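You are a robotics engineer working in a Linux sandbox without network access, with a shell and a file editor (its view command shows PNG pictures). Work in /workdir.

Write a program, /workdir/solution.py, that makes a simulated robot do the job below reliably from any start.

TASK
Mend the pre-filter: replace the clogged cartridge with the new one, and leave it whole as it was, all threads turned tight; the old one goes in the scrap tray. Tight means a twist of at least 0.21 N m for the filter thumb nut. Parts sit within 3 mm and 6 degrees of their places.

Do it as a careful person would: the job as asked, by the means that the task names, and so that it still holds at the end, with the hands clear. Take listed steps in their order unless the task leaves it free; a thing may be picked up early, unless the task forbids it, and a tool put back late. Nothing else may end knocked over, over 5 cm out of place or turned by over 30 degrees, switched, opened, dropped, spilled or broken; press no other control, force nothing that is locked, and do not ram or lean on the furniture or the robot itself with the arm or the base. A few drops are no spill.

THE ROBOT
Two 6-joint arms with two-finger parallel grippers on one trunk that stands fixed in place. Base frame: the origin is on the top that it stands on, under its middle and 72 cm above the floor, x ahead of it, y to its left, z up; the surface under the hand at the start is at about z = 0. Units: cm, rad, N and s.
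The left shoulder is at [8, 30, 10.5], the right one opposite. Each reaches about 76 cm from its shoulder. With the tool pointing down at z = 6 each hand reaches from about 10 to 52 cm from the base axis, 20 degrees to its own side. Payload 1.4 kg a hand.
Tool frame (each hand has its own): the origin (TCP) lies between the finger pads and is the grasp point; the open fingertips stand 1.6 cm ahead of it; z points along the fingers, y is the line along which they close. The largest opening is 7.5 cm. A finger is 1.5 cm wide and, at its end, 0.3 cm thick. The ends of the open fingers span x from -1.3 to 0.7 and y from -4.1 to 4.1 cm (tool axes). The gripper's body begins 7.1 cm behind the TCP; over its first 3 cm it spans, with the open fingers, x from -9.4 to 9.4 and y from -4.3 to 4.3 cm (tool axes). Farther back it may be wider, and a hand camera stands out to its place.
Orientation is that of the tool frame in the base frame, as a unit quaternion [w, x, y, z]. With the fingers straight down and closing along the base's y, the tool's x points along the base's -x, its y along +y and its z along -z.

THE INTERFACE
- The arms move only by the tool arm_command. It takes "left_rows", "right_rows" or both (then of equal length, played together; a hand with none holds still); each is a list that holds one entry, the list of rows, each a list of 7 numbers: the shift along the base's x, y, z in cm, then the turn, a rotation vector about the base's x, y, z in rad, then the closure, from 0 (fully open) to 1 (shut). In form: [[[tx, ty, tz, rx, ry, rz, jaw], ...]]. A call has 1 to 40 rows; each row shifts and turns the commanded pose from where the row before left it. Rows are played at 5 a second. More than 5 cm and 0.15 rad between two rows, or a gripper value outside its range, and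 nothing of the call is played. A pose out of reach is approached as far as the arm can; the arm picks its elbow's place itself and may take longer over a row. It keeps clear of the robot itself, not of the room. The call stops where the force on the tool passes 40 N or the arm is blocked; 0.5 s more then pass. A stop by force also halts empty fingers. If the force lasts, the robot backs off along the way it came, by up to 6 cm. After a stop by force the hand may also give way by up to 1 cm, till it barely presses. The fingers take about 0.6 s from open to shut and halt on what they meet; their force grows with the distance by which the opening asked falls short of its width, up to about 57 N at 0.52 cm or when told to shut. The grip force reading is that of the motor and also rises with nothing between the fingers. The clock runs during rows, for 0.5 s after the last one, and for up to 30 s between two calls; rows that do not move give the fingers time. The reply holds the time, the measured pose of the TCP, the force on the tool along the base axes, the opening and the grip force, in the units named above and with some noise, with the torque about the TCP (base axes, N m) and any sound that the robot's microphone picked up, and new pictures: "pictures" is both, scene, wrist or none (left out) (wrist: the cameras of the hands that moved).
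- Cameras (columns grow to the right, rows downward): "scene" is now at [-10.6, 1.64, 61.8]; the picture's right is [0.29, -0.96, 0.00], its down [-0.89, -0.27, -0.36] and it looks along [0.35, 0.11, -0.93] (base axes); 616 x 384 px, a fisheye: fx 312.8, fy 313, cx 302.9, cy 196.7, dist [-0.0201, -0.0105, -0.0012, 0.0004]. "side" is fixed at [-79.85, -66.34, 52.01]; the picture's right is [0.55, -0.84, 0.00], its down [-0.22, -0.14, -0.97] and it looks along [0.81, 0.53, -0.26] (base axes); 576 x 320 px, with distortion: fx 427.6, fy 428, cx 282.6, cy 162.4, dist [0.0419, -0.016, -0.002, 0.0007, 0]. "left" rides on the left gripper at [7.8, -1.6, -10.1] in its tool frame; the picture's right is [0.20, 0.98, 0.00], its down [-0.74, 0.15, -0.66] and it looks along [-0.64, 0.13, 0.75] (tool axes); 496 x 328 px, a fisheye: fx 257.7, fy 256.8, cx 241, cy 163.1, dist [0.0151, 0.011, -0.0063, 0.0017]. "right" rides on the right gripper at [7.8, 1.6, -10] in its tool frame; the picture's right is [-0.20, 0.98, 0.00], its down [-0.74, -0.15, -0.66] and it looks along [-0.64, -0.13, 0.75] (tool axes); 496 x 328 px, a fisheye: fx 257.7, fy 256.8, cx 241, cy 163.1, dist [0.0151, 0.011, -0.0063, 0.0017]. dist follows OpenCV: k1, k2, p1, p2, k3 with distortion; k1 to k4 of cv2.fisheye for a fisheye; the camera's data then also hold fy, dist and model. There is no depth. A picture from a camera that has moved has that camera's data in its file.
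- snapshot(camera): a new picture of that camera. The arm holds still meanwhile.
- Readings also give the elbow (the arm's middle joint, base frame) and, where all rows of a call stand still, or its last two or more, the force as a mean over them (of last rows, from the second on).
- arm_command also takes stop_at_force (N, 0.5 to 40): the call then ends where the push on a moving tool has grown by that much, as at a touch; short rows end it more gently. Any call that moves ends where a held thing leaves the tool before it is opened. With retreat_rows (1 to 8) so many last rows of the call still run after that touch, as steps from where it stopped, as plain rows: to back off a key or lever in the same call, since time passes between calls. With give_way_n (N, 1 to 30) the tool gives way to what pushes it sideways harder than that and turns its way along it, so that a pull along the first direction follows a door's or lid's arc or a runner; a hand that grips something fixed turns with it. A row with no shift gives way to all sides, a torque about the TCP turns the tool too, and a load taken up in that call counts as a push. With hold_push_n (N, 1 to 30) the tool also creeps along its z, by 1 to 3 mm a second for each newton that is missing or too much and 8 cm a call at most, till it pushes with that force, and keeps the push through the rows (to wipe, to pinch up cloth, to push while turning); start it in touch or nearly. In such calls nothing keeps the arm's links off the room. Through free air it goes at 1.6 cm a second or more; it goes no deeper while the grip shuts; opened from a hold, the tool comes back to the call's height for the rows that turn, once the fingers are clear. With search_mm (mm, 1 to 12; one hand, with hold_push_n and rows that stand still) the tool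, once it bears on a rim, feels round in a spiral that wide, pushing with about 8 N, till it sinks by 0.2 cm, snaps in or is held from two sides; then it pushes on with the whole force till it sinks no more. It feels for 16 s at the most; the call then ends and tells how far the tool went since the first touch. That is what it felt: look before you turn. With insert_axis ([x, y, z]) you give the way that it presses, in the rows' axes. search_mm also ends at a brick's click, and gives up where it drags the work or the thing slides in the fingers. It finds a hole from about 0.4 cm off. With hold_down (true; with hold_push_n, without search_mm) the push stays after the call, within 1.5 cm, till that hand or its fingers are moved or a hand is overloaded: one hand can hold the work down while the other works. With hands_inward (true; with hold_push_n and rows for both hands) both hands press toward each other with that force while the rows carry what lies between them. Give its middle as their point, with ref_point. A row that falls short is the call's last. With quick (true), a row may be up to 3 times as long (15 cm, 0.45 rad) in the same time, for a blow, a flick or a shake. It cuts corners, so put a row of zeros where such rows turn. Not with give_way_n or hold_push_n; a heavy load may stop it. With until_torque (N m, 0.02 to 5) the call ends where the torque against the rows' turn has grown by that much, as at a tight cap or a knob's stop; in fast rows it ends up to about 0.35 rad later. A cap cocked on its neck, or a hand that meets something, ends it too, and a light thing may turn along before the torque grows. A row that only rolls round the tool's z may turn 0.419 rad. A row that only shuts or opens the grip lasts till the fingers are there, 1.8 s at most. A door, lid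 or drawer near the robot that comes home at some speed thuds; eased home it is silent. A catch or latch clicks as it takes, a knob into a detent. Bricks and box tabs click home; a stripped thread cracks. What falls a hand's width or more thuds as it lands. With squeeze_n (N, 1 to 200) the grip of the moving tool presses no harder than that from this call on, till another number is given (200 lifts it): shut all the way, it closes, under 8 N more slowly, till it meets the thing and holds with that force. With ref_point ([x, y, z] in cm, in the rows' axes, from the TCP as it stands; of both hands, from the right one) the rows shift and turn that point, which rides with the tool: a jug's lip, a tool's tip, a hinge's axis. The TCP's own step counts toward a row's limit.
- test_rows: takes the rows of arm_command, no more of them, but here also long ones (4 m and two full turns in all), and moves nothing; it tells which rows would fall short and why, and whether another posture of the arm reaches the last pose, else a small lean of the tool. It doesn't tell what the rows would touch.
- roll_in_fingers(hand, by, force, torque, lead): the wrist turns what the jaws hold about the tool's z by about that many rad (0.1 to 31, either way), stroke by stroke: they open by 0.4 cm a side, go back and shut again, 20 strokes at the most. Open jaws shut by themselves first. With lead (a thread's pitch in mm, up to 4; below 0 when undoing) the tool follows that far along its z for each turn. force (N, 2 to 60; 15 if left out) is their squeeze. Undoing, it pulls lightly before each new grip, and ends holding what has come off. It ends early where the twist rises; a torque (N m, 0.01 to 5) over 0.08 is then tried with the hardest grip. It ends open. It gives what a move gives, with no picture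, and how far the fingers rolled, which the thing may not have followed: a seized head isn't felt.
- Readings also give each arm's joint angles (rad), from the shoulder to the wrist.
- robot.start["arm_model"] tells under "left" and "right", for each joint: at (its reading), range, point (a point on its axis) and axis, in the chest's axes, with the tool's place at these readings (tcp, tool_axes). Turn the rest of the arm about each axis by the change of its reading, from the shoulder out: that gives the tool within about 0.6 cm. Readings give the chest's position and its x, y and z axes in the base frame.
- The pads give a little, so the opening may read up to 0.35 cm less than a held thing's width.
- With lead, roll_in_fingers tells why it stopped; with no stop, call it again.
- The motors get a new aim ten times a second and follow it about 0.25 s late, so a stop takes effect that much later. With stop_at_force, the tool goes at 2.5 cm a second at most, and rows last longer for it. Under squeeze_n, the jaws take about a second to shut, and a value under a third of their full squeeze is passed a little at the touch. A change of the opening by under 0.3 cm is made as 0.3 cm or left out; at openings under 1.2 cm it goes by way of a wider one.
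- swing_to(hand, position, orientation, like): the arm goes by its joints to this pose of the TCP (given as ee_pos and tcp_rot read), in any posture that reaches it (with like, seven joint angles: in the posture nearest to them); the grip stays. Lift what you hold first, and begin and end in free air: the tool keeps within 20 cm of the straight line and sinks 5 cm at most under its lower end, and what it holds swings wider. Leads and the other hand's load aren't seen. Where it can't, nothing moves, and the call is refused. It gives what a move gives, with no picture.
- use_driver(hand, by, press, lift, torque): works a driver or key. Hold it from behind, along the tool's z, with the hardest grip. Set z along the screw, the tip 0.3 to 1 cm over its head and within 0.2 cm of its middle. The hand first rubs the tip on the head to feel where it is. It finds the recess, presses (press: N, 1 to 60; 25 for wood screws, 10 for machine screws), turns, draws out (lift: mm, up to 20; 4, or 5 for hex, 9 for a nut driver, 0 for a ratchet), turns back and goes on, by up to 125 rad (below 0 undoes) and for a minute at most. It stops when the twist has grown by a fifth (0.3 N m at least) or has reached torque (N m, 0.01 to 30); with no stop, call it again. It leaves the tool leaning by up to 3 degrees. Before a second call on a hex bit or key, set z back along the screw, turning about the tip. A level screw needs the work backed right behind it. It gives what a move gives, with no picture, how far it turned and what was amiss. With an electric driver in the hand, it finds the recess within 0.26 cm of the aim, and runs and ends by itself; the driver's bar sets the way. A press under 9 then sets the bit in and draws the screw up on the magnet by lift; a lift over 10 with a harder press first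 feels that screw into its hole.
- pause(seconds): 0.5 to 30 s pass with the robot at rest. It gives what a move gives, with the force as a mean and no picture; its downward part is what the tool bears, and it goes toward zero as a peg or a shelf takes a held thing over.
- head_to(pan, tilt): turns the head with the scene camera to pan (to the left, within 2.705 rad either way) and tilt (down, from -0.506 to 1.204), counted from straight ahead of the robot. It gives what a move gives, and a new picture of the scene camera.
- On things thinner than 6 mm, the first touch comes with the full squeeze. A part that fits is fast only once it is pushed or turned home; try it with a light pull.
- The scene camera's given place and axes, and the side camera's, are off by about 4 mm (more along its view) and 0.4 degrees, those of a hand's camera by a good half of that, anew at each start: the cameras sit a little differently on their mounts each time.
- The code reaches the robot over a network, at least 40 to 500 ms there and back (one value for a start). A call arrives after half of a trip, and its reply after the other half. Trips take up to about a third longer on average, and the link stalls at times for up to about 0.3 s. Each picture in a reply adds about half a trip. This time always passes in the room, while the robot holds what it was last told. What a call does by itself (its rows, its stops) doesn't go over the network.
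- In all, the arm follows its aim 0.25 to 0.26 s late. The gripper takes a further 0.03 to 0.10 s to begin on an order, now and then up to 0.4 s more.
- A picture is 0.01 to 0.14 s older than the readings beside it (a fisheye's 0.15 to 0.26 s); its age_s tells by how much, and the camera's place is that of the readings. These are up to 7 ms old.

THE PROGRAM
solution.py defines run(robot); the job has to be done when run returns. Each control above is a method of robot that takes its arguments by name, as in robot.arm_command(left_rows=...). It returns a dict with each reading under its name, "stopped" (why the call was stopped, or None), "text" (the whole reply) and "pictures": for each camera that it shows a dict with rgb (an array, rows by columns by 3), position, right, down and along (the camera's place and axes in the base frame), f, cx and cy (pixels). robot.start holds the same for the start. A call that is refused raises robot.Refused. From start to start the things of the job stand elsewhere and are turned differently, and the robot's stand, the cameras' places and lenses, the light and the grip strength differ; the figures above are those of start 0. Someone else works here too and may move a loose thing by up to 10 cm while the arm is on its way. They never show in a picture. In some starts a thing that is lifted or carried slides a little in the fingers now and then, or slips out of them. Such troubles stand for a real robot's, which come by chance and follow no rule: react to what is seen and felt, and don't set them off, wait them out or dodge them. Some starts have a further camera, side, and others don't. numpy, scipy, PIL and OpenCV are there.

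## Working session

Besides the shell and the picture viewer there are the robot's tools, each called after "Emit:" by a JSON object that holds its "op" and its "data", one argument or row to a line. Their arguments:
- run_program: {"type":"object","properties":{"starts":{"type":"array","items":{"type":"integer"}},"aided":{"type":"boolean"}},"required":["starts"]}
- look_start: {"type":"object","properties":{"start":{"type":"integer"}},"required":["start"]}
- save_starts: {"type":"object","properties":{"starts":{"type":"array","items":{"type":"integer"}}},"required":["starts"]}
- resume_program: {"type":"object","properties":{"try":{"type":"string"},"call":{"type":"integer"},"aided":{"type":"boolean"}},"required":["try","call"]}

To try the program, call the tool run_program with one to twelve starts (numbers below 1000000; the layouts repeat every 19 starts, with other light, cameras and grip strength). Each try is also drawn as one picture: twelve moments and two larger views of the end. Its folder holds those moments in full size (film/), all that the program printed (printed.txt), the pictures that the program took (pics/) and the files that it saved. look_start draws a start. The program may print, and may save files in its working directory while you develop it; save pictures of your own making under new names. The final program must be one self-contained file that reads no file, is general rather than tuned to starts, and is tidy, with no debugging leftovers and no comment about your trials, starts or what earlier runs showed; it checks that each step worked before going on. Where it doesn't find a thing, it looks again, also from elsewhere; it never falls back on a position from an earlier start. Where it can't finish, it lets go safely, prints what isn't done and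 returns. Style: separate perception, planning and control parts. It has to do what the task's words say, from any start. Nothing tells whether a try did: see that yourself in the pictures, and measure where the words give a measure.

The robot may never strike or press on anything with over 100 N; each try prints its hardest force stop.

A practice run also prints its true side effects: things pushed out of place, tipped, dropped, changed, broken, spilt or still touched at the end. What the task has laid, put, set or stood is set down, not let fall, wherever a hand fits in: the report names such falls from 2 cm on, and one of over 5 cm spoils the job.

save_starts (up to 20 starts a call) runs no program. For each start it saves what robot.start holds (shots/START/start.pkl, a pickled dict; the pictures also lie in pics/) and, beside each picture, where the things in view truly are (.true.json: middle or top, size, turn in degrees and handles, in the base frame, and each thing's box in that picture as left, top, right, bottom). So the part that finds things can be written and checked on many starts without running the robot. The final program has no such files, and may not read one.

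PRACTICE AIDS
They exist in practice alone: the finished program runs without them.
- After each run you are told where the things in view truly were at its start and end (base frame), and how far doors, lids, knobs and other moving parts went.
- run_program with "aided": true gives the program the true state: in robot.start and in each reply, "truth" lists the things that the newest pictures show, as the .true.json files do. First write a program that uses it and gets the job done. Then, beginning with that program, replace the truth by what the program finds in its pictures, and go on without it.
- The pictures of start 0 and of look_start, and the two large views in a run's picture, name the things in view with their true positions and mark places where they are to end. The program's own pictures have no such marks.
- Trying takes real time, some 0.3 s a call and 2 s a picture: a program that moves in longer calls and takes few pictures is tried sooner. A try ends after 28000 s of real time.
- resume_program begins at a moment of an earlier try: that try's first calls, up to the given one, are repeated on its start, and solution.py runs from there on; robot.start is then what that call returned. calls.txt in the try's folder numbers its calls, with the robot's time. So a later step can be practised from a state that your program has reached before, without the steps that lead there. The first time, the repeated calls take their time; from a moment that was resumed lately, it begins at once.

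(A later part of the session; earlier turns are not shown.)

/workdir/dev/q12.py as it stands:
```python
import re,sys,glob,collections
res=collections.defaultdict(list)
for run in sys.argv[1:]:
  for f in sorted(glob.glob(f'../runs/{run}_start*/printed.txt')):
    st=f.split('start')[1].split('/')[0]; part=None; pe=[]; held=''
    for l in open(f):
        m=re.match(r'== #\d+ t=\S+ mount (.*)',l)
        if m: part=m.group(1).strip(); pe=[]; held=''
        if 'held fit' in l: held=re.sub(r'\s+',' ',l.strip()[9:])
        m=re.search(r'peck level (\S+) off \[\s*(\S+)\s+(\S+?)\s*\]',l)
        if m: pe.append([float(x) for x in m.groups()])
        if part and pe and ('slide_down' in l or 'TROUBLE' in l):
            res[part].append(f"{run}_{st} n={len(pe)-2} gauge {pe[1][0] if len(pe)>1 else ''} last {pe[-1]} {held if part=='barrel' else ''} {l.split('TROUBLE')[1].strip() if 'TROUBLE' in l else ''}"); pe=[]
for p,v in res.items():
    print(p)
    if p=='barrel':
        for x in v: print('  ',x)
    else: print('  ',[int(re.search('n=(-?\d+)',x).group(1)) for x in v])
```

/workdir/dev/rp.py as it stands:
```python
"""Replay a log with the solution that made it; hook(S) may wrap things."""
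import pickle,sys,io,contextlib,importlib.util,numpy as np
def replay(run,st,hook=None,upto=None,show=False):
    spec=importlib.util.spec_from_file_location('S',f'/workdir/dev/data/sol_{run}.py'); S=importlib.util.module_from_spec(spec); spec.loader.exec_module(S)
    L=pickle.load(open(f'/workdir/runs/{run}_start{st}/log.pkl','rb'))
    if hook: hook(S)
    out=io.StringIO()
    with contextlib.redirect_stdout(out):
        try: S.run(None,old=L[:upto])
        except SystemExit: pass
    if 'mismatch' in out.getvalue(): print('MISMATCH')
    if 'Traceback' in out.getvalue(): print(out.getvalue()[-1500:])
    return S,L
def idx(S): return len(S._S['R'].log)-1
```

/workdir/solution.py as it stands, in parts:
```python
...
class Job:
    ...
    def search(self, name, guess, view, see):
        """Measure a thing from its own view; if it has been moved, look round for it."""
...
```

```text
truly, parts that move: odds and ends drawer slides from 0 (shut) to 90 (open) mm: 0 at the start, 0 to 0 on the way, 0 at the end; rubber bands drawer slides from 0 (shut) to 90 (open) mm: 0 at the start, 0 to 0 on the way, 0 at the end; spare batteries drawer slides from 0 (shut) to 90 (open) mm: 0 at the start, 0 to 0 on the way, 0 at the end; flat batteries drawer slides from 0 (shut) to 90 (open) mm: 0 at the start, 0 to 0 on the way, 0 at the end; spare pegs drawer slides from 0 (shut) to 90 (open) mm: 0 at the start, 0 to 0 on the way, 0 at the end
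 one
      #514 stroke t=908.2 [18.69  1.52 12.99] w 2.78 T 0.08 undone 2.9
      #515 stroke t=910.8 [18.45  1.41 12.9 ] w 4.58 T -0.01 undone -0.1
   #518 t=913.4 settle [18.63  1.43 12.95] 0.08 -> None err [-0.58 -0.13 -0.16]
   #524 t=920.5 shut 50 -> None w 2.86
   #542 t=939.9 tighten -2.33 -0.80 -> (True -1.38) 5 4 6 -2 5 6 17 24 24 27 22 26 23 26 24 26 33 27 31 31 31 34 34 35
== #545 t=942.0 mount cap
      #547 fit r2.5 d [-0.06  0.04  0.02] s0.91 n26
   #547 t=948.0 locate_part cap -> None [31.17 23.81  0.11] vs truth(rel) [-1.57  0.78  1.08] mm tilt 0
   grip cap pitch 0.10 turn 0.00 from [31.17 23.81  0.11] to [18.63  1.43 12.4 ]
   #551 t=952.4 settle [31.17 23.81  2.01] 0.12 -> None err [-0.16 -0.5  -0.74]
   #552 t=954.6 shut 30.00 -> None w 1.68
   #553 t=956.9 pick cap ([18.63  1.43 12.4 ] 1.50) -> None [0.23 0.   1.78] w 1.68
      #556 fit r2.5 d [ 0.08 -0.09 -0.02] s0.91 n135
   #556 t=962.8 locate_filter  -> None [18.67  1.43  0.  ] true [18.5  1.8  0. ]
   #559 t=966.0 feel [18.68  1.39 15.69] 0.10 1.00 -> False moved [-1.54 -0.89  0.43] F [0.5, -0.7, 2.5] w 1.68
      #560 peck level 6.4 off [ 0.15 -1.19] drift [ 0.24 -1.08] F [2.8, -3.4, 2.2] w 1.68
   #560 t=968.1 trim [18.68  1.39 15.59] -> None err [-0.89 -0.65 -0.64] F 2.2 bias [ 0.51 -8.42  2.56 -5.55 -1.72 -0.33]
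      #561 peck level -0.4 off [1.64 2.74] drift [ 1.02 -0.74] F [2.6, -2.4, 6.0] w 1.68
      held fit d [ 0.63  0.09 -0.08] turn [0.03 0.03 0.  ] s0.86 n26
   #563 t=973.3 measure_grasp 0.03 -> None [0.16 0.01 1.75] w 1.68 vs truth(rel) [-0.45 -0.01 -0.11] mm tilt 0
      #564 peck level -5.2 off [-0.88 -0.97] drift [-0.03 -1.62] F [2.6, -3.5, 2.9] w 1.68
   #565 t=977.3 feel [18.68  1.57 14.16] 0.50 1.20 -> True moved [-1.59 -0.65  1.46] F [1.9, -3.0, 4.4] w 1.68
   #565 t=977.3 slide_down  -> None rest 1.5 off [-1.22  0.24]
      #570 t=983.4 arm_command  heard: snap
   #574 t=988.3 release  -> None ['new', 'sea', 'bar', 'cov', 'thu', 'cap'] [ 25.47 -28.31   0.42]
== #575 t=988.3 check 
      #577 fit r2.5 d [-0.04 -0.1  -0.02] s0.89 n169
   #577 t=990.8 locate_filter  -> None [18.64  1.42  0.  ] true [18.5  1.8  0. ]
      #580 fit r0.5 d [-0.02 -0.01  0.02] s0.80 n69
      #583 fit r0.5 d [ 0.   -0.06 -0.04] s0.87 n33
The filter is whole and tight, with the new cartridge in it.
== #584 t=996.1 leave 
== #584 t=996.1 recover 
   #585 t=998.4 recover  -> None ['new', 'sea', 'bar', 'cov', 'thu', 'cap'] {'clo': array([ 25.47, -28.31,   0.42])}
calls 587 time 1004.1

start 31: the program ran to its end; ended at 893 s after 517 calls; force stops 0; side effects: none; picture: runs/017_start31/film.png
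truly, at the start (base frame, cm): water filter base middle [19.6, 11.3, 6.6], turned -74.0 degrees; new cartridge middle [19.9, 30.2, 3.5], turned -92.0 degrees; cartridge seal middle [19.6, 11.3, 9.6], turned -74.0 degrees; filter barrel middle [19.6, 11.3, 6.6], turned -74.0 degrees; filter cover middle [19.6, 11.3, 10.3], turned -74.0 degrees; filter thumb nut middle [19.6, 11.3, 11.7], turned -74.0 degrees; rod cap middle [19.6, 11.3, 13.3], turned -74.0 degrees; clogged cartridge middle [19.6, 11.3, 6.0], turned -74.0 degrees; scrap tray top [20.5, -20.0, 0.4], turned -90.0 degrees; blue cartridge tray middle [19.9, 30.2, 1.1], turned -92.0 degrees; scrap tray middle [20.5, -20.0, 1.3], turned -90.0 degrees; water filter leaflet middle [41.1, 4.8, 13.3], turned -92.0 degrees; odds and ends drawer middle [67.7, -8.8, 30.4], slid to 0.0 (shut 0.0, open 9.0); spare batteries drawer middle [67.7, -8.8, 37.0], slid to 0.0 (shut 0.0, open 9.0); flat batteries drawer middle [67.7, 18.8, 30.4], slid to 0.0 (shut 0.0, open 9.0); rubber bands drawer middle [67.7, 0.4, 30.4], slid to 0.0 (shut 0.0, open 9.0)
truly, at the end (base frame, cm): water filter base middle [19.6, 11.3, 6.6], turned -74.0 degrees; new cartridge middle [19.6, 11.3, 6.0], turned 145.0 degrees; cartridge seal middle [19.6, 11.3, 9.6], turned -76.0 degrees; filter barrel middle [19.6, 11.3, 6.6], turned -74.0 degrees; filter cover middle [19.6, 11.3, 10.3], turned -82.0 degrees; filter thumb nut middle [19.6, 11.3, 11.7], turned -22.0 degrees; rod cap middle [19.6, 11.3, 13.3], turned -76.0 degrees; clogged cartridge middle [19.8, -18.6, 3.4], turned -96.0 degrees; scrap tray top [20.5, -20.0, 0.4], turned -90.0 degrees; blue cartridge tray middle [19.9, 30.2, 1.1], turned -92.0 degrees; scrap tray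 middle [20.5, -20.0, 1.3], turned -90.0 degrees
truly, parts that move: odds and ends drawer slides from 0 (shut) to 90 (open) mm: 0 at the start, 0 to 0 on the way, 0 at the end; spare batteries drawer slides from 0 (shut) to 90 (open) mm: 0 at the start, 0 to 0 on the way, 0 at the end; flat batteries drawer slides from 0 (shut) to 90 (open) mm: 0 at the start, 0 to 0 on the way, 0 at the end; rubber bands drawer slides from 0 (shut) to 90 (open) mm: 0 at the start, 0 to 0 on the way, 0 at the end
ne
      #448 stroke t=802.9 [19.61 11.35 12.91] w 2.85 T 0.01 undone 2.8
      #449 stroke t=805.3 [19.52 11.23 12.93] w 4.56 T -0.02 undone -0.2
   #449 t=805.3 settle [19.49 11.28 12.95] 0.08 -> None err [ 0.29 -0.5  -0.23]
   #455 t=811.9 shut 50 -> None w 2.88
   #471 t=828.3 tighten -2.16 -0.60 -> (True -1.12) 1 -2 1 -1 0 6 6 10 14 24 26 26 26 25 26 28 30 33 33 31 30 34 32 36
== #474 t=830.3 mount cap
      #476 fit r2.5 d [ 0.   -0.1   0.01] s0.94 n26
   #476 t=837.0 locate_part cap -> None [32.66 34.49 -0.06] vs truth(rel) [ 2.7   0.13 -0.62] mm tilt 0
   grip cap pitch 0.00 turn 0.00 from [32.66 34.49 -0.06] to [19.49 11.28 12.4 ]
   #484 t=844.7 settle [32.66 34.49  1.84] 0.12 -> None err [0.2  1.38 0.25]
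   #485 t=847.1 shut 30.00 -> None w 1.67
   #486 t=849.4 pick cap ([19.49 11.28 12.4 ] 1.50) -> None [ 0.03 -0.    1.92] w 1.67
      #489 fit r2.5 d [-0.08 -0.04 -0.07] s0.87 n129
   #489 t=855.9 locate_filter  -> None [19.49 11.26  0.  ] true [19.6 11.3  0. ]
   #492 t=859.0 feel [19.5  11.24 15.82] 0.10 1.00 -> False moved [-1.84 -1.45 -0.98] F [0.4, -3.1, 1.7] w 1.67
      #493 peck level 7.3 off [-0.16  0.61] drift [-0.02  0.7 ] F [2.3, -1.8, 1.9] w 1.67
   #493 t=861.0 trim [19.5  11.24 15.72] -> None err [0.55 0.42 0.32] F 1.9 bias [-2.16 -3.62 -1.04 -5.63 -2.05 -1.41]
      #494 peck level -1.2 off [1.3  2.94] drift [ 0.76 -0.44] F [1.3, -2.3, 8.5] w 1.67
      held fit d [-0.73 -0.1  -0.11] turn [-0.02 -0.34  0.  ] s0.82 n26
   #496 t=866.1 measure_grasp 0.03 -> None [ 0.1  -0.01  1.81] w 1.67 vs truth(rel) [-0.33  0.58  0.  ] mm tilt 0
      #497 peck level -5.1 off [-0.6   0.42] drift [-0.01  0.05] F [1.7, -3.3, 2.9] w 1.67
   #498 t=870.1 feel [19.55 11.27 14.21] 0.50 1.20 -> True moved [-0.35  0.12  1.66] F [2.4, -1.3, 6.6] w 1.67
   #498 t=870.1 slide_down  -> None rest 1.6 off [-0.25  0.62]
      #501 t=873.6 arm_command  heard: snap
   #505 t=878.3 release  -> None ['new', 'sea', 'bar', 'cov', 'thu', 'cap'] [ 19.58 -18.68   0.  ]
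== #506 t=878.3 check 
      #508 fit r2.5 d [-0.06  0.01 -0.04] s0.84 n174
   #508 t=880.7 locate_filter  -> None [19.47 11.28  0.  ] true [19.6 11.3  0. ]
      #511 fit r0.5 d [-0.03 -0.01  0.01] s0.86 n74
      #514 fit r0.5 d [ 0.    0.02 -0.04] s0.78 n35
The filter is whole and tight, with the new cartridge in it.
== #515 t=885.7 leave 
== #515 t=885.7 recover 
   #516 t=887.9 recover  -> None ['new', 'sea', 'bar', 'cov', 'thu', 'cap'] {'clo': array([ 19.58, -18.68,   0.  ])}
calls 518 time 893.4

start 35: the program ran to its end; ended at 1088 s after 596 calls; force stops 0; side effects: none; picture: runs/017_start35/film.png
truly, at the start (base frame, cm): water filter base middle [17.3, 2.4, 6.6], turned -62.0 degrees; new cartridge middle [19.7, 25.1, 3.5], turned -93.0 degrees; filter barrel middle [17.3, 2.4, 6.6], turned -62.0 degrees; filter cover middle [17.3, 2.4, 10.3], turned -62.0 degrees; filter thumb nut middle [17.3, 2.4, 11.7], turned -62.0 degrees; rod cap middle [17.3, 2.4, 13.3], turned -62.0 degrees; clogged cartridge middle [17.3, 2.4, 6.0], turned -62.0 degrees; scrap tray top [23.2, -24.4, 0.4], turned -86.0 degrees; scrap tray middle [23.2, -24.4, 1.3], turned -86.0 degrees; blue cartridge tray middle [19.7, 25.1, 1.1], turned -93.0 degrees; water filter leaflet middle [46.1, -3.3, 13.3], turned -78.0 degrees; white linen tray middle [49.5, -39.0, -18.2], turned -90.0 degrees; odds and ends drawer middle [67.7, -13.8, 30.4], slid to 0.0 (shut 0.0, open 9.0); flat batteries drawer middle [67.7, 13.8, 30.4], slid to 0.0 (shut 0.0, open 9.0); spare batteries drawer middle [67.7, -13.8, 37.0], slid to 0.0 (shut 0.0, open 9.0); coat buttons drawer middle [67.7, 13.8, 37.0], slid to 0.0 (shut 0.0, open 9.0)
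truly, at the end (base frame, cm): water filter base middle [17.3, 2.4, 6.6], turned -62.0 degrees; new cartridge middle [17.3, 2.4, 6.0], turned 151.0 degrees; filter barrel middle [17.2, 2.3, 6.6], turned -58.0 degrees; filter cover middle [17.3, 2.4, 10.3], turned -68.0 degrees; filter thumb nut middle [17.3, 2.4, 11.7], turned -2.0 degrees; rod cap middle [17.3, 2.4, 13.3], turned -59.0 degrees; clogged cartridge middle [22.6, -23.7, 3.4], turned -66.0 degrees; scrap tray top [23.2, -24.4, 0.4], turned -86.0 degrees; blue cartridge tray middle [19.7, 25.1, 1.1], turned -93.0 degrees; scrap tray middle [23.2, -24.4, 1.3], turned -86.0 degrees
truly, parts that move: odds and ends drawer slides from 0 (shut) to 90 (open) mm: 0 at the start, 0 to 0 on the way, 0 at the end; flat batteries drawer slides from 0 (shut) to 90 (open) mm: 0 at the start, 0 to 0 on the way, 0 at the end; spare batteries drawer slides from 0 (shut) to 90 (open) mm: 0 at the start, 0 to 0 on the way, 0 at the end; coat buttons drawer slides from 0 (shut) to 90 (open) mm: 0 at the start, 0 to 0 on the way, 0 at the end; rubber bands drawer slides from 0 (shut) to 90 (open) mm: 0 at the start, 0 to 0 on the way, 0 at the end
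1.82 13.02] w 4.62 T -0.02 undone 0.0
   #522 t=983.2 settle [17.44  2.   12.95] 0.08 -> None err [ 0.01 -0.47 -0.03]
   #528 t=990.8 shut 50 -> None w 2.86
   #550 t=1015.6 tighten -2.27 -0.83 -> (True -1.51) 7 8 16 20 20 24 27 25 25 25 27 27 31 26 26 30 28 33 32 31 32 39 34 36
== #553 t=1017.9 mount cap
      #555 fit r2.5 d [-0.   -0.1  -0.05] s0.87 n26
   #555 t=1024.4 locate_part cap -> None [32.73 25.58 -0.07] vs truth(rel) [-0.08  2.87 -0.68] mm tilt 0
   grip cap pitch 0.10 turn 0.00 from [32.73 25.58 -0.07] to [17.44  2.   12.4 ]
   #560 t=1030.1 settle [32.73 25.58  1.83] 0.12 -> None err [-0.53 -0.89 -0.12]
   #561 t=1032.2 shut 30.00 -> None w 1.69
   #562 t=1034.5 pick cap ([17.44  2.   12.4 ] 1.50) -> None [ 0.17 -0.    1.89] w 1.69
      #565 fit r2.5 d [-0.04 -0.06 -0.09] s0.87 n138
   #565 t=1040.7 locate_filter  -> None [17.42  1.97  0.  ] true [17.3  2.4  0. ]
   #568 t=1044.1 feel [17.41  1.99 15.79] 0.10 1.00 -> False moved [-0.5  -0.16 -1.32] F [1.4, -3.8, 2.1] w 1.69
      #569 peck level 6.4 off [ 0.18 -0.34] drift [ 0.2  -0.34] F [2.2, -4.1, 1.2] w 1.69
   #569 t=1046.4 trim [17.41  1.99 15.69] -> None err [-0.23 -0.32 -0.58] F 1.2 bias [ 0.48 -2.15 -3.42  0.95 -0.22 -0.03]
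      #570 peck level -1.1 off [0.74 2.16] drift [ 0.4  -1.31] F [1.1, -2.1, 5.5] w 1.69
      held fit d [-1.07  0.15 -0.13] turn [-0.   -0.02  0.  ] s0.60 n29
   #572 t=1051.8 measure_grasp 0.03 -> None [0.27 0.01 1.78] w 1.69 vs truth(rel) [0.6  1.08 0.  ] mm tilt 0
      #573 peck level 0.2 off [0.45 1.32] drift [0.43 0.06] F [1.6, -3.3, 5.7] w 1.69
      #574 peck level -5.6 off [-1.33  0.48] drift [-0.82  0.14] F [2.0, -2.6, 2.4] w 1.69
   #575 t=1059.4 feel [17.45  1.95 14.2 ] 0.50 1.20 -> True moved [-0.27  1.04  1.14] F [2.9, -2.4, 5.6] w 1.69
   #575 t=1059.4 slide_down  -> None rest 1.1 off [-0.03  1.38]
      #580 t=1065.8 arm_command  heard: snap
   #584 t=1070.9 release  -> None ['new', 'sea', 'bar', 'cov', 'thu', 'cap'] [ 22.91 -23.88   0.  ]
== #585 t=1070.9 check 
      #587 fit r2.5 d [-0.04 -0.04 -0.08] s0.83 n169
   #587 t=1073.6 locate_filter  -> None [17.4   2.01  0.  ] true [17.3  2.4  0. ]
      #590 fit r0.5 d [-0.06  0.01 -0.03] s0.76 n72
      #593 fit r0.5 d [-0.02  0.02 -0.1 ] s0.78 n34
The filter is whole and tight, with the new cartridge in it.
== #594 t=1079.2 leave 
== #594 t=1079.2 recover 
   #595 t=1081.6 recover  -> None ['new', 'sea', 'bar', 'cov', 'thu', 'cap'] {'clo': array([ 22.91, -23.88,   0.  ])}
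calls 597 time 1087.6

start 24: the program ran to its end; ended at 1079 s after 556 calls; force stops 0; side effects: none; picture: runs/017_start24/film.png
truly, at the start (base frame, cm): water filter base middle [11.4, 2.6, 6.6], turned -101.0 degrees; new cartridge middle [18.2, 23.5, 3.5], turned -88.0 degrees; cartridge seal middle [11.4, 2.6, 9.6], turned -101.0 degrees; filter barrel middle [11.4, 2.6, 6.6], turned -101.0 degrees; filter cover middle [11.4, 2.6, 10.3], turned -101.0 degrees; filter thumb nut middle [11.4, 2.6, 11.7], turned -101.0 degrees; rod cap middle [11.4, 2.6, 13.3], turned -101.0 degrees; clogged cartridge middle [11.4, 2.6, 6.0], turned -101.0 degrees; scrap tray top [20.9, -18.6, 0.4], turned -89.0 degrees; scrap tray middle [20.9, -18.6, 1.3], turned -89.0 degrees; blue cartridge tray middle [18.2, 23.5, 1.1], turned -88.0 degrees; water filter leaflet middle [47.2, 3.0, 13.3], turned -99.0 degrees; rechargeable battery middle [64.2, 20.5, 31.5], turned 90.0 degrees; flat batteries drawer middle [67.7, 18.8, 30.4], slid to 0.0 (shut 0.0, open 9.0); toothbrush station base middle [20.5, 23.0, -18.0], turned -90.0 degrees; spare pegs drawer middle [67.7, 9.6, 30.4], slid to 0.0 (shut 0.0, open 9.0)
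truly, at the end (base frame, cm): water filter base middle [11.4, 2.6, 6.6], turned -101.0 degrees; new cartridge middle [11.4, 2.6, 6.0], turned 154.0 degrees; cartridge seal middle [11.4, 2.6, 9.6], turned -108.0 degrees; filter barrel middle [11.3, 2.6, 6.6], turned -101.0 degrees; filter cover middle [11.3, 2.6, 10.3], turned -107.0 degrees; filter thumb nut middle [11.4, 2.6, 11.7], turned -56.0 degrees; rod cap middle [11.4, 2.6, 13.3], turned -101.0 degrees; clogged cartridge middle [20.4, -17.7, 3.4], turned -94.0 degrees; scrap tray top [20.9, -18.6, 0.4], turned -89.0 degrees; blue cartridge tray middle [18.2, 23.5, 1.1], turned -88.0 degrees; scrap tray middle [20.9, -18.6, 1.3], turned -89.0 degrees; weighted airer foot middle [21.5, 51.0, -17.4], turned -90.0 degrees
truly, parts that move: flat batteries drawer slides from 0 (shut) to 90 (open) mm: 0 at the start, 0 to 0 on the way, 0 at the end; spare pegs drawer slides from 0 (shut) to 90 (open) mm: 0 at the start, 0 to 0 on the way, 0 at the end; odds and ends drawer slides from 0 (shut) to 90 (open) mm: 0 at the start, 0 to 0 on the way, 0 at the end; coat buttons drawer slides from 0 (shut) to 90 (open) mm: 0 at the start, 0 to 0 on the way, 0 at the end
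 [11.35  2.21 12.94] w 2.73 T -0.01 undone 2.8
      #491 stroke t=979.0 [11.45  2.09 12.97] w 4.62 T -0.08 undone -0.1
   #493 t=981.0 settle [11.46  2.25 12.95] 0.08 -> None err [-0.04 -0.33  0.29]
   #499 t=988.8 shut 50 -> None w 2.8
   #514 t=1007.5 tighten -2.58 -1.03 -> (True -1.53) -8 0 -2 4 2 3 2 10 9 21 19 18 23 24 27 27 26 30 31 26 28 33 36 34
== #517 t=1009.9 mount cap
      #519 fit r2.5 d [-0.1  -0.08 -0.02] s0.93 n26
   #519 t=1015.6 locate_part cap -> None [24.   12.64 -0.1 ] vs truth(rel) [-0.6  -0.04 -0.99] mm tilt 0
   grip cap pitch 0.00 turn 0.00 from [24.   12.64 -0.1 ] to [11.46  2.25 12.4 ]
   #523 t=1020.7 settle [24.   12.64  1.8 ] 0.12 -> None err [-0.79 -0.36 -0.47]
   #524 t=1022.9 shut 30.00 -> None w 1.71
   #525 t=1025.3 pick cap ([11.46  2.25 12.4 ] 1.50) -> None [-0.1   0.01  1.7 ] w 1.71
      #528 fit r2.5 d [-0.01  0.07 -0.08] s0.90 n131
   #528 t=1030.9 locate_filter  -> None [11.44  2.26  0.  ] true [11.4  2.6  0. ]
   #531 t=1036.7 feel [11.35  2.28 15.6 ] 0.10 1.00 -> False moved [-1.68 -0.18 -1.83] F [1.5, -0.5, 2.3] w 1.71
      #532 peck level 10.0 off [-0.83 -0.36] drift [-0.76 -0.22] F [1.2, -1.5, 2.7] w 1.71
   #532 t=1038.9 trim [11.35  2.28 15.5 ] -> None err [-0.78 -0.08  3.02] F 2.7 bias [-2.44 -0.3   5.15 -9.73 -7.5  -1.76]
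      #533 peck level -1.3 off [-1.09  2.38] drift [-1.12 -0.63] F [1.9, -3.0, 7.4] w 1.71
      held fit d [-0.94 -0.12 -0.1 ] turn [-0.04 -0.24  0.  ] s0.91 n29
   #535 t=1044.5 measure_grasp 0.03 -> None [-0.   -0.    1.58] w 1.71 vs truth(rel) [-0.08  0.56  1.  ] mm tilt 0
      #536 peck level -5.0 off [-0.14 -0.21] drift [-1.16 -0.65] F [2.1, -2.0, 5.0] w 1.71
   #537 t=1048.8 feel [11.57  2.31 13.98] 0.50 1.20 -> True moved [-1.55 -0.34  1.68] F [1.0, -2.7, 5.7] w 1.71
   #537 t=1048.8 slide_down  -> None rest 1.7 off [-0.4  -0.25]
      #540 t=1052.9 arm_command  heard: snap
   #544 t=1058.3 release  -> None ['new', 'sea', 'bar', 'cov', 'thu', 'cap'] [ 20.69 -17.99   0.  ]
== #545 t=1058.3 check 
      #547 fit r2.5 d [ 0.06  0.08 -0.04] s0.84 n159
   #547 t=1063.4 locate_filter  -> None [11.44  2.27  0.  ] true [11.4  2.6  0. ]
      #550 fit r0.5 d [-0.02  0.01 -0.01] s0.83 n65
      #553 fit r0.5 d [ 0.07 -0.   -0.06] s0.76 n34
The filter is whole and tight, with the new cartridge in it.
== #554 t=1069.7 leave 
== #554 t=1069.7 recover 
   #555 t=1072.3 recover  -> None ['new', 'sea', 'bar', 'cov', 'thu', 'cap'] {'clo': array([ 20.69, -17.99,   0.  ])}
calls 557 time 1078.8

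start 37: the program ran to its end; ended at 985 s after 504 calls; force stops 0; side effects: none; picture: runs/017_start37/film.png
truly, at the start (base frame, cm): water filter base middle [13.2, 10.5, 6.6], turned -106.0 degrees; new cartridge middle [20.5, 30.0, 3.5], turned -90.0 degrees; filter barrel middle [13.2, 10.5, 6.6], turned -106.0 degrees; filter cover middle [13.2, 10.5, 10.3], turned -106.0 degrees; filter thumb nut middle [13.2, 10.5, 11.7], turned -106.0 degrees; rod cap middle [13.2, 10.5, 13.3], turned -106.0 degrees; clogged cartridge middle [13.2, 10.5, 6.0], turned -106.0 degrees; scrap tray top [25.5, -21.6, 0.4], turned -88.0 degrees; scrap tray middle [25.5, -21.6, 1.3], turned -88.0 degrees; blue cartridge tray middle [20.5, 30.0, 1.1], turned -90.0 degrees; water filter leaflet middle [46.9, -1.1, 13.3], turned -87.0 degrees; rechargeable battery middle [64.2, 20.5, 31.5], turned 90.0 degrees; white linen tray middle [49.5, -34.0, -18.2], turned -90.0 degrees; flat batteries drawer middle [67.7, 18.8, 30.4], slid to 0.0 (shut 0.0, open 9.0); spare pegs drawer middle [67.7, 9.6, 30.4], slid to 0.0 (shut 0.0, open 9.0); odds and ends drawer middle [67.7, -8.8, 30.4], slid to 0.0 (shut 0.0, open 9.0)
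truly, at the end (base frame, cm): water filter base middle [13.2, 10.5, 6.6], turned -106.0 degrees; new cartridge middle [13.2, 10.5, 6.0], turned 131.0 degrees; filter barrel middle [13.2, 10.5, 6.6], turned -108.0 degrees; filter cover middle [13.1, 10.5, 10.3], turned -99.0 degrees; filter thumb nut middle [13.2, 10.5, 11.7], turned -31.0 degrees; rod cap middle [13.2, 10.5, 13.3], turned -105.0 degrees; clogged cartridge middle [25.0, -20.5, 3.4], turned -105.0 degrees; scrap tray top [25.5, -21.6, 0.4], turned -88.0 degrees; blue cartridge tray middle [20.5, 30.0, 1.1], turned -90.0 degrees; scrap tray middle [25.5, -21.6, 1.3], turned -88.0 degrees
truly, parts that move: flat batteries drawer slides from 0 (shut) to 90 (open) mm: 0 at the start, 0 to 0 on the way, 0 at the end; spare pegs drawer slides from 0 (shut) to 90 (open) mm: 0 at the start, 0 to 0 on the way, 0 at the end; odds and ends drawer slides from 0 (shut) to 90 (open) mm: 0 at the start, 0 to 0 on the way, 0 at the end; spare batteries drawer slides from 0 (shut) to 90 (open) mm: 0 at the start, 0 to 0 on the way, 0 at the end; coat buttons drawer slides from 0 (shut) to 90 (open) mm: 0 at the start, 0 to 0 on the way, 0 at the end
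      #427 stroke t=870.8 [13.06 10.73 12.93] w 2.75 T 0.05 undone 2.8
      #428 stroke t=873.1 [13.01 10.49 12.93] w 4.55 T -0.05 undone 0.3
   #431 t=876.2 settle [12.94 10.58 12.95] 0.08 -> None err [ 0.71 -0.4   0.31]
   #437 t=883.9 shut 50 -> None w 2.84
   #460 t=912.4 tighten -2.01 -0.88 -> (True -1.58) 7 19 20 20 21 26 22 23 21 28 28 28 24 30 30 28 27 31 32 34 30 32 33 34
== #463 t=914.9 mount cap
      #465 fit r2.5 d [-0.01  0.07 -0.04] s0.92 n26
   #465 t=922.1 locate_part cap -> None [32.96 28.05 -0.21] vs truth(rel) [ 3.22 -1.26 -2.14] mm tilt 0
   grip cap pitch 0.00 turn 0.00 from [32.96 28.05 -0.21] to [12.94 10.58 12.4 ]
   #472 t=930.7 settle [32.96 28.05  1.69] 0.12 -> None err [0.37 0.99 0.16]
   #473 t=932.9 shut 30.00 -> None w 1.71
   #474 t=935.4 pick cap ([12.94 10.58 12.4 ] 1.50) -> None [-0.03 -0.    1.84] w 1.71
      #477 fit r2.5 d [-0.05  0.01 -0.06] s0.88 n139
   #477 t=942.1 locate_filter  -> None [12.94 10.6   0.  ] true [13.2 10.5  0. ]
   #480 t=946.0 feel [12.93 10.62 15.74] 0.10 1.00 -> False moved [-2.24 -0.67 -1.02] F [0.9, -3.0, 1.7] w 1.71
      #481 peck level 7.1 off [-0.29 -0.31] drift [-0.25 -0.14] F [2.3, -2.1, 1.8] w 1.71
   #481 t=948.2 trim [12.93 10.62 15.64] -> None err [-0.22  0.19  0.08] F 1.8 bias [-1.87 -1.71 -1.08 -2.7  -1.42 -2.7 ]
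      #482 peck level -1.1 off [0.34 2.91] drift [-0.1  -0.48] F [1.8, -2.4, 7.8] w 1.71
      held fit d [-1.07 -0.11 -0.13] turn [ 0.01 -0.3   0.  ] s0.76 n28
   #484 t=953.9 measure_grasp 0.03 -> None [ 0.07 -0.01  1.75] w 1.71 vs truth(rel) [-0.58  0.25 -0.21] mm tilt 0
      #485 peck level -5.3 off [-0.35 -0.1 ] drift [-0.61 -0.47] F [1.1, -2.4, 2.1] w 1.71
   #486 t=958.5 feel [13.02 10.53 14.15] 0.50 1.20 -> True moved [-0.73  0.54  1.11] F [1.6, -1.9, 6.5] w 1.71
   #486 t=958.5 slide_down  -> None rest 1.1 off [-0.24  0.23]
      #488 t=961.2 arm_command  heard: snap
   #492 t=966.8 release  -> None ['new', 'sea', 'bar', 'cov', 'thu', 'cap'] [ 24.42 -20.58   0.  ]
== #493 t=966.8 check 
      #495 fit r2.5 d [ 0.    0.05 -0.02] s0.85 n171
   #495 t=969.8 locate_filter  -> None [12.92 10.59  0.  ] true [13.2 10.5  0. ]
      #498 fit r0.5 d [-0.04  0.01 -0.03] s0.82 n72
      #501 fit r0.5 d [0.03 0.04 0.03] s0.81 n34
The filter is whole and tight, with the new cartridge in it.
== #502 t=976.3 leave 
== #502 t=976.3 recover 
   #503 t=978.9 recover  -> None ['new', 'sea', 'bar', 'cov', 'thu', 'cap'] {'clo': array([ 24.42, -20.58,   0.  ])}
calls 505 time 985.2
```

```bash
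cd /workdir; cmp solution.py dev/data/sol_017.py && echo same; grep -H '^!!' runs/017_start*/printed.txt | sed 's/runs.017_start//; s/.printed.txt//'; cd dev; python q12.py 017 2>/dev/null; cd ..; grep -h "3.60 0.40 -> " runs/017_start*/printed.txt | python -c "
import sys,re
R=[]
for l in sys.stdin:
    m=re.search(r'feel \[(.*?)\].*moved \[(.*?)\] F \[(.*?)\] w (\S+)',l); p=[float(x) for x in m.group(1).split()]
    R.append((float(m.group(2).split()[2]),float(m.group(3).split(',')[2]),round(p[0]),round(p[1]),float(m.group(4))))
R.sort(); print(len(R)); print(R[:5]); print(R[-8:])"; grep -H " tighten " runs/017_start*/printed.txt | sed 's/runs.017_start//; s/.printed.txt//' | cut -c1-150
```

```text
same
20:!! #380 t=695.2 TROUBLE the part slipped out of the fingers
24:!! #380 t=734.9 TROUBLE the cover does not reach its seat
26:!! #281 t=462.1 TROUBLE the fingers missed the new cartridge
30:!! #391 t=663.0 TROUBLE the cover does not reach its seat
35:!! #325 t=595.3 TROUBLE something is in the way of the barrel
35:!! #415 t=762.2 TROUBLE the part slipped out of the fingers
35:!! #429 t=782.6 TROUBLE the part slipped out of the fingers
new cartridge
   [2, 1, 1, 2, 2, 1, 1, 1, 2, 3, 1, 1]
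seal
   [1, 7, 2, 1, 2, 1, 1, 1, 1, 1, 1, 1]
barrel
   017_20 n=1 gauge 2.4 last [-6.4, -0.37, 0.61] d [ 1.45 -0.26 1.07] turn [ 0.12 -0.57 -0. ] s0.32 n139 
   017_23 n=4 gauge 1.4 last [-6.4, -2.44, -0.43] d [ 1.17 -0.03 0.82] turn [-0.21 -0.71 -0. ] s0.52 n149 
   017_24 n=1 gauge 0.5 last [-6.1, -0.2, -0.44] d [1.92 0.29 0.94] turn [ 0.05 -0.5 -0. ] s0.64 n142 
   017_25 n=3 gauge -5.1 last [-5.3, 1.6, -0.6] d [2.01 0.49 1.72] turn [ 0.2 -0.5 -0. ] s0.51 n144 
   017_26 n=1 gauge 0.6 last [-6.6, -0.28, 0.55] d [2.67 0.55 0.83] turn [ 0.53 -0.95 -0. ] s0.47 n144 
   017_29 n=1 gauge 1.0 last [-5.8, -0.66, -0.09] d [3.32 0.43 1.06] turn [ 0.19 -0.91 0. ] s0.49 n148 
   017_30 n=2 gauge 1.8 last [-6.7, 0.08, -0.62] d [-0.02 0.67 1.01] turn [ 0.18 0.73 -0. ] s0.47 n146 
   017_31 n=1 gauge 0.5 last [-6.1, 0.59, 0.38] d [2.17 0.04 0.9 ] turn [-0.44 -0.8 -0. ] s0.66 n150 
   017_32 n=4 gauge 0.6 last [-5.5, 1.53, 0.29] d [2.6 0.31 0.61] turn [ 0.07 -0.46 -0. ] s0.46 n142 
   017_35 n=11 gauge -0.1 last [-6.5, -0.47, 1.05] d [0. 0.13 0.25] turn [-0.6 -0.05 -0. ] s0.25 n147 
   017_36 n=7 gauge 0.6 last [-6.5, -1.78, 1.1] d [0.62 0.64 1.1 ] turn [ 0.06 -0.22 -0. ] s0.46 n139 
   017_37 n=1 gauge 0.6 last [-6.0, 0.42, 0.63] d [1.35 0.07 0.31] turn [-0.06 -0.33 -0. ] s0.42 n145 
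cover
   [2, 5, 1, 2, 3, 5, 5, 1, 3, 1, 2, 1, 3, 1]
thumb nut
   [1, 3, 2, 2, 3, 5, 2, 2, 1, 7, 2, 1]
cap
   [1, 1, 1, 1, 2, 2, 1, 1, 1, 2, 1, 1]
75
[(-17.78, 7.8, 33, 28, 1.69), (-17.78, 9.9, 25, 20, 2.74), (-17.61, 11.3, 9, 49, 3.3), (-17.57, 7.9, 33, 37, 3.58), (-17.47, 10.4, 9, 50, 3.61)]
[(-14.18, 4.8, 21, -18, 3.29), (-13.66, 9.3, 27, 44, 5.47), (-13.65, 5.9, 24, -20, 3.46), (-13.46, 4.0, 23, -23, 3.5), (-13.27, 8.2, 27, 44, 5.5), (-12.3, 5.3, 20, -19, 3.25), (-3.38, 7.7, 25, 14, 5.41), (-2.14, 6.6, 22, -18, 3.35)]
20:   #480 t=893.7 tighten -0.19 1.08 -> (True 0.40) 7 6 25 26 28 28 22 30 27 30 28 25 28 33 28 34 34 37 35 30 33 33 37 37
23:   #480 t=862.3 tighten -0.96 0.41 -> (True -0.26) 6 9 21 21 24 26 26 27 22 32 28 27 31 31 32 32 34 35 34 36 35 34 36 37
24:   #514 t=1007.5 tighten -2.58 -1.03 -> (True -1.53) -8 0 -2 4 2 3 2 10 9 21 19 18 23 24 27 27 26 30 31 26 28 33 36 34
25:   #457 t=806.1 tighten -2.21 -1.00 -> (True -1.50) -6 5 -3 3 6 1 1 1 4 21 24 25 26 26 28 28 27 33 28 28 33 27 36 34
26:   #543 t=908.4 tighten -0.59 1.48 -> (True 0.85) 4 4 5 8 23 24 20 24 22 24 24 25 26 26 25 27 31 28 28 34 34 32 35 38
29:   #495 t=922.2 tighten -0.33 -0.58 -> (False -1.36) 19 20 27 20 22 24 24 26 28 28 25 32 28 25 28 34 32 34 32 32 34 26 17 6
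29:   #513 t=945.9 tighten 0.08 -0.58 -> (True -0.81) 32 32 34 26 17 6 -2 -2 -4 8 0 4 1 1 4 4 3 4 0 8 16 34 36 36
30:   #542 t=939.9 tighten -2.33 -0.80 -> (True -1.38) 5 4 6 -2 5 6 17 24 24 27 22 26 23 26 24 26 33 27 31 31 31 34 34 35
31:   #471 t=828.3 tighten -2.16 -0.60 -> (True -1.12) 1 -2 1 -1 0 6 6 10 14 24 26 26 26 25 26 28 30 33 33 31 30 34 32 36
32:   #482 t=890.8 tighten -2.85 -0.84 -> (True -1.54) 10 17 20 25 24 22 26 26 28 23 24 28 31 32 31 31 32 38 30 28 33 35 33 34
35:   #550 t=1015.6 tighten -2.27 -0.83 -> (True -1.51) 7 8 16 20 20 24 27 25 25 25 27 27 31 26 26 30 28 33 32 31 32 39 34 36
36:   #469 t=933.4 tighten -2.67 -0.78 -> (False -1.56) 22 22 23 24 22 26 18 17 12 -1 -2 4 22 24 26 26 28 30 27 26 30 28 28 28
36:   #491 t=964.0 tighten 0.57 -0.78 -> (True -1.16) 28 28 -4 0 -17 10 8 3 5 9 4 4 4 13 25 30 34 32 36 33 34 33 38 36
37:   #460 t=912.4 tighten -2.01 -0.88 -> (True -1.58) 7 19 20 20 21 26 22 23 21 28 28 28 24 30 30 28 27 31 32 34 30 32 33 34
```

```bash
cd /workdir/dev; (python q13.py 017_25 017_29 017_32 017_36 017_20 017_23 & python q13.py 017_26 017_30 017_31 017_35 017_24 017_37; wait) 2>&1 | tail -5; ls data/kin_017* | wc -l
```

```text
    place, misfit = self.model.calibrate(sightings, landmark)
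                    ~~~~~~~~~~~~~~~~~~~~^^^^^^^^^^^^^^^^^^^^^
TypeError: hook.<locals>.c2() missing 1 required positional argument: 'spread'
calls 16 time 37.9

12
```

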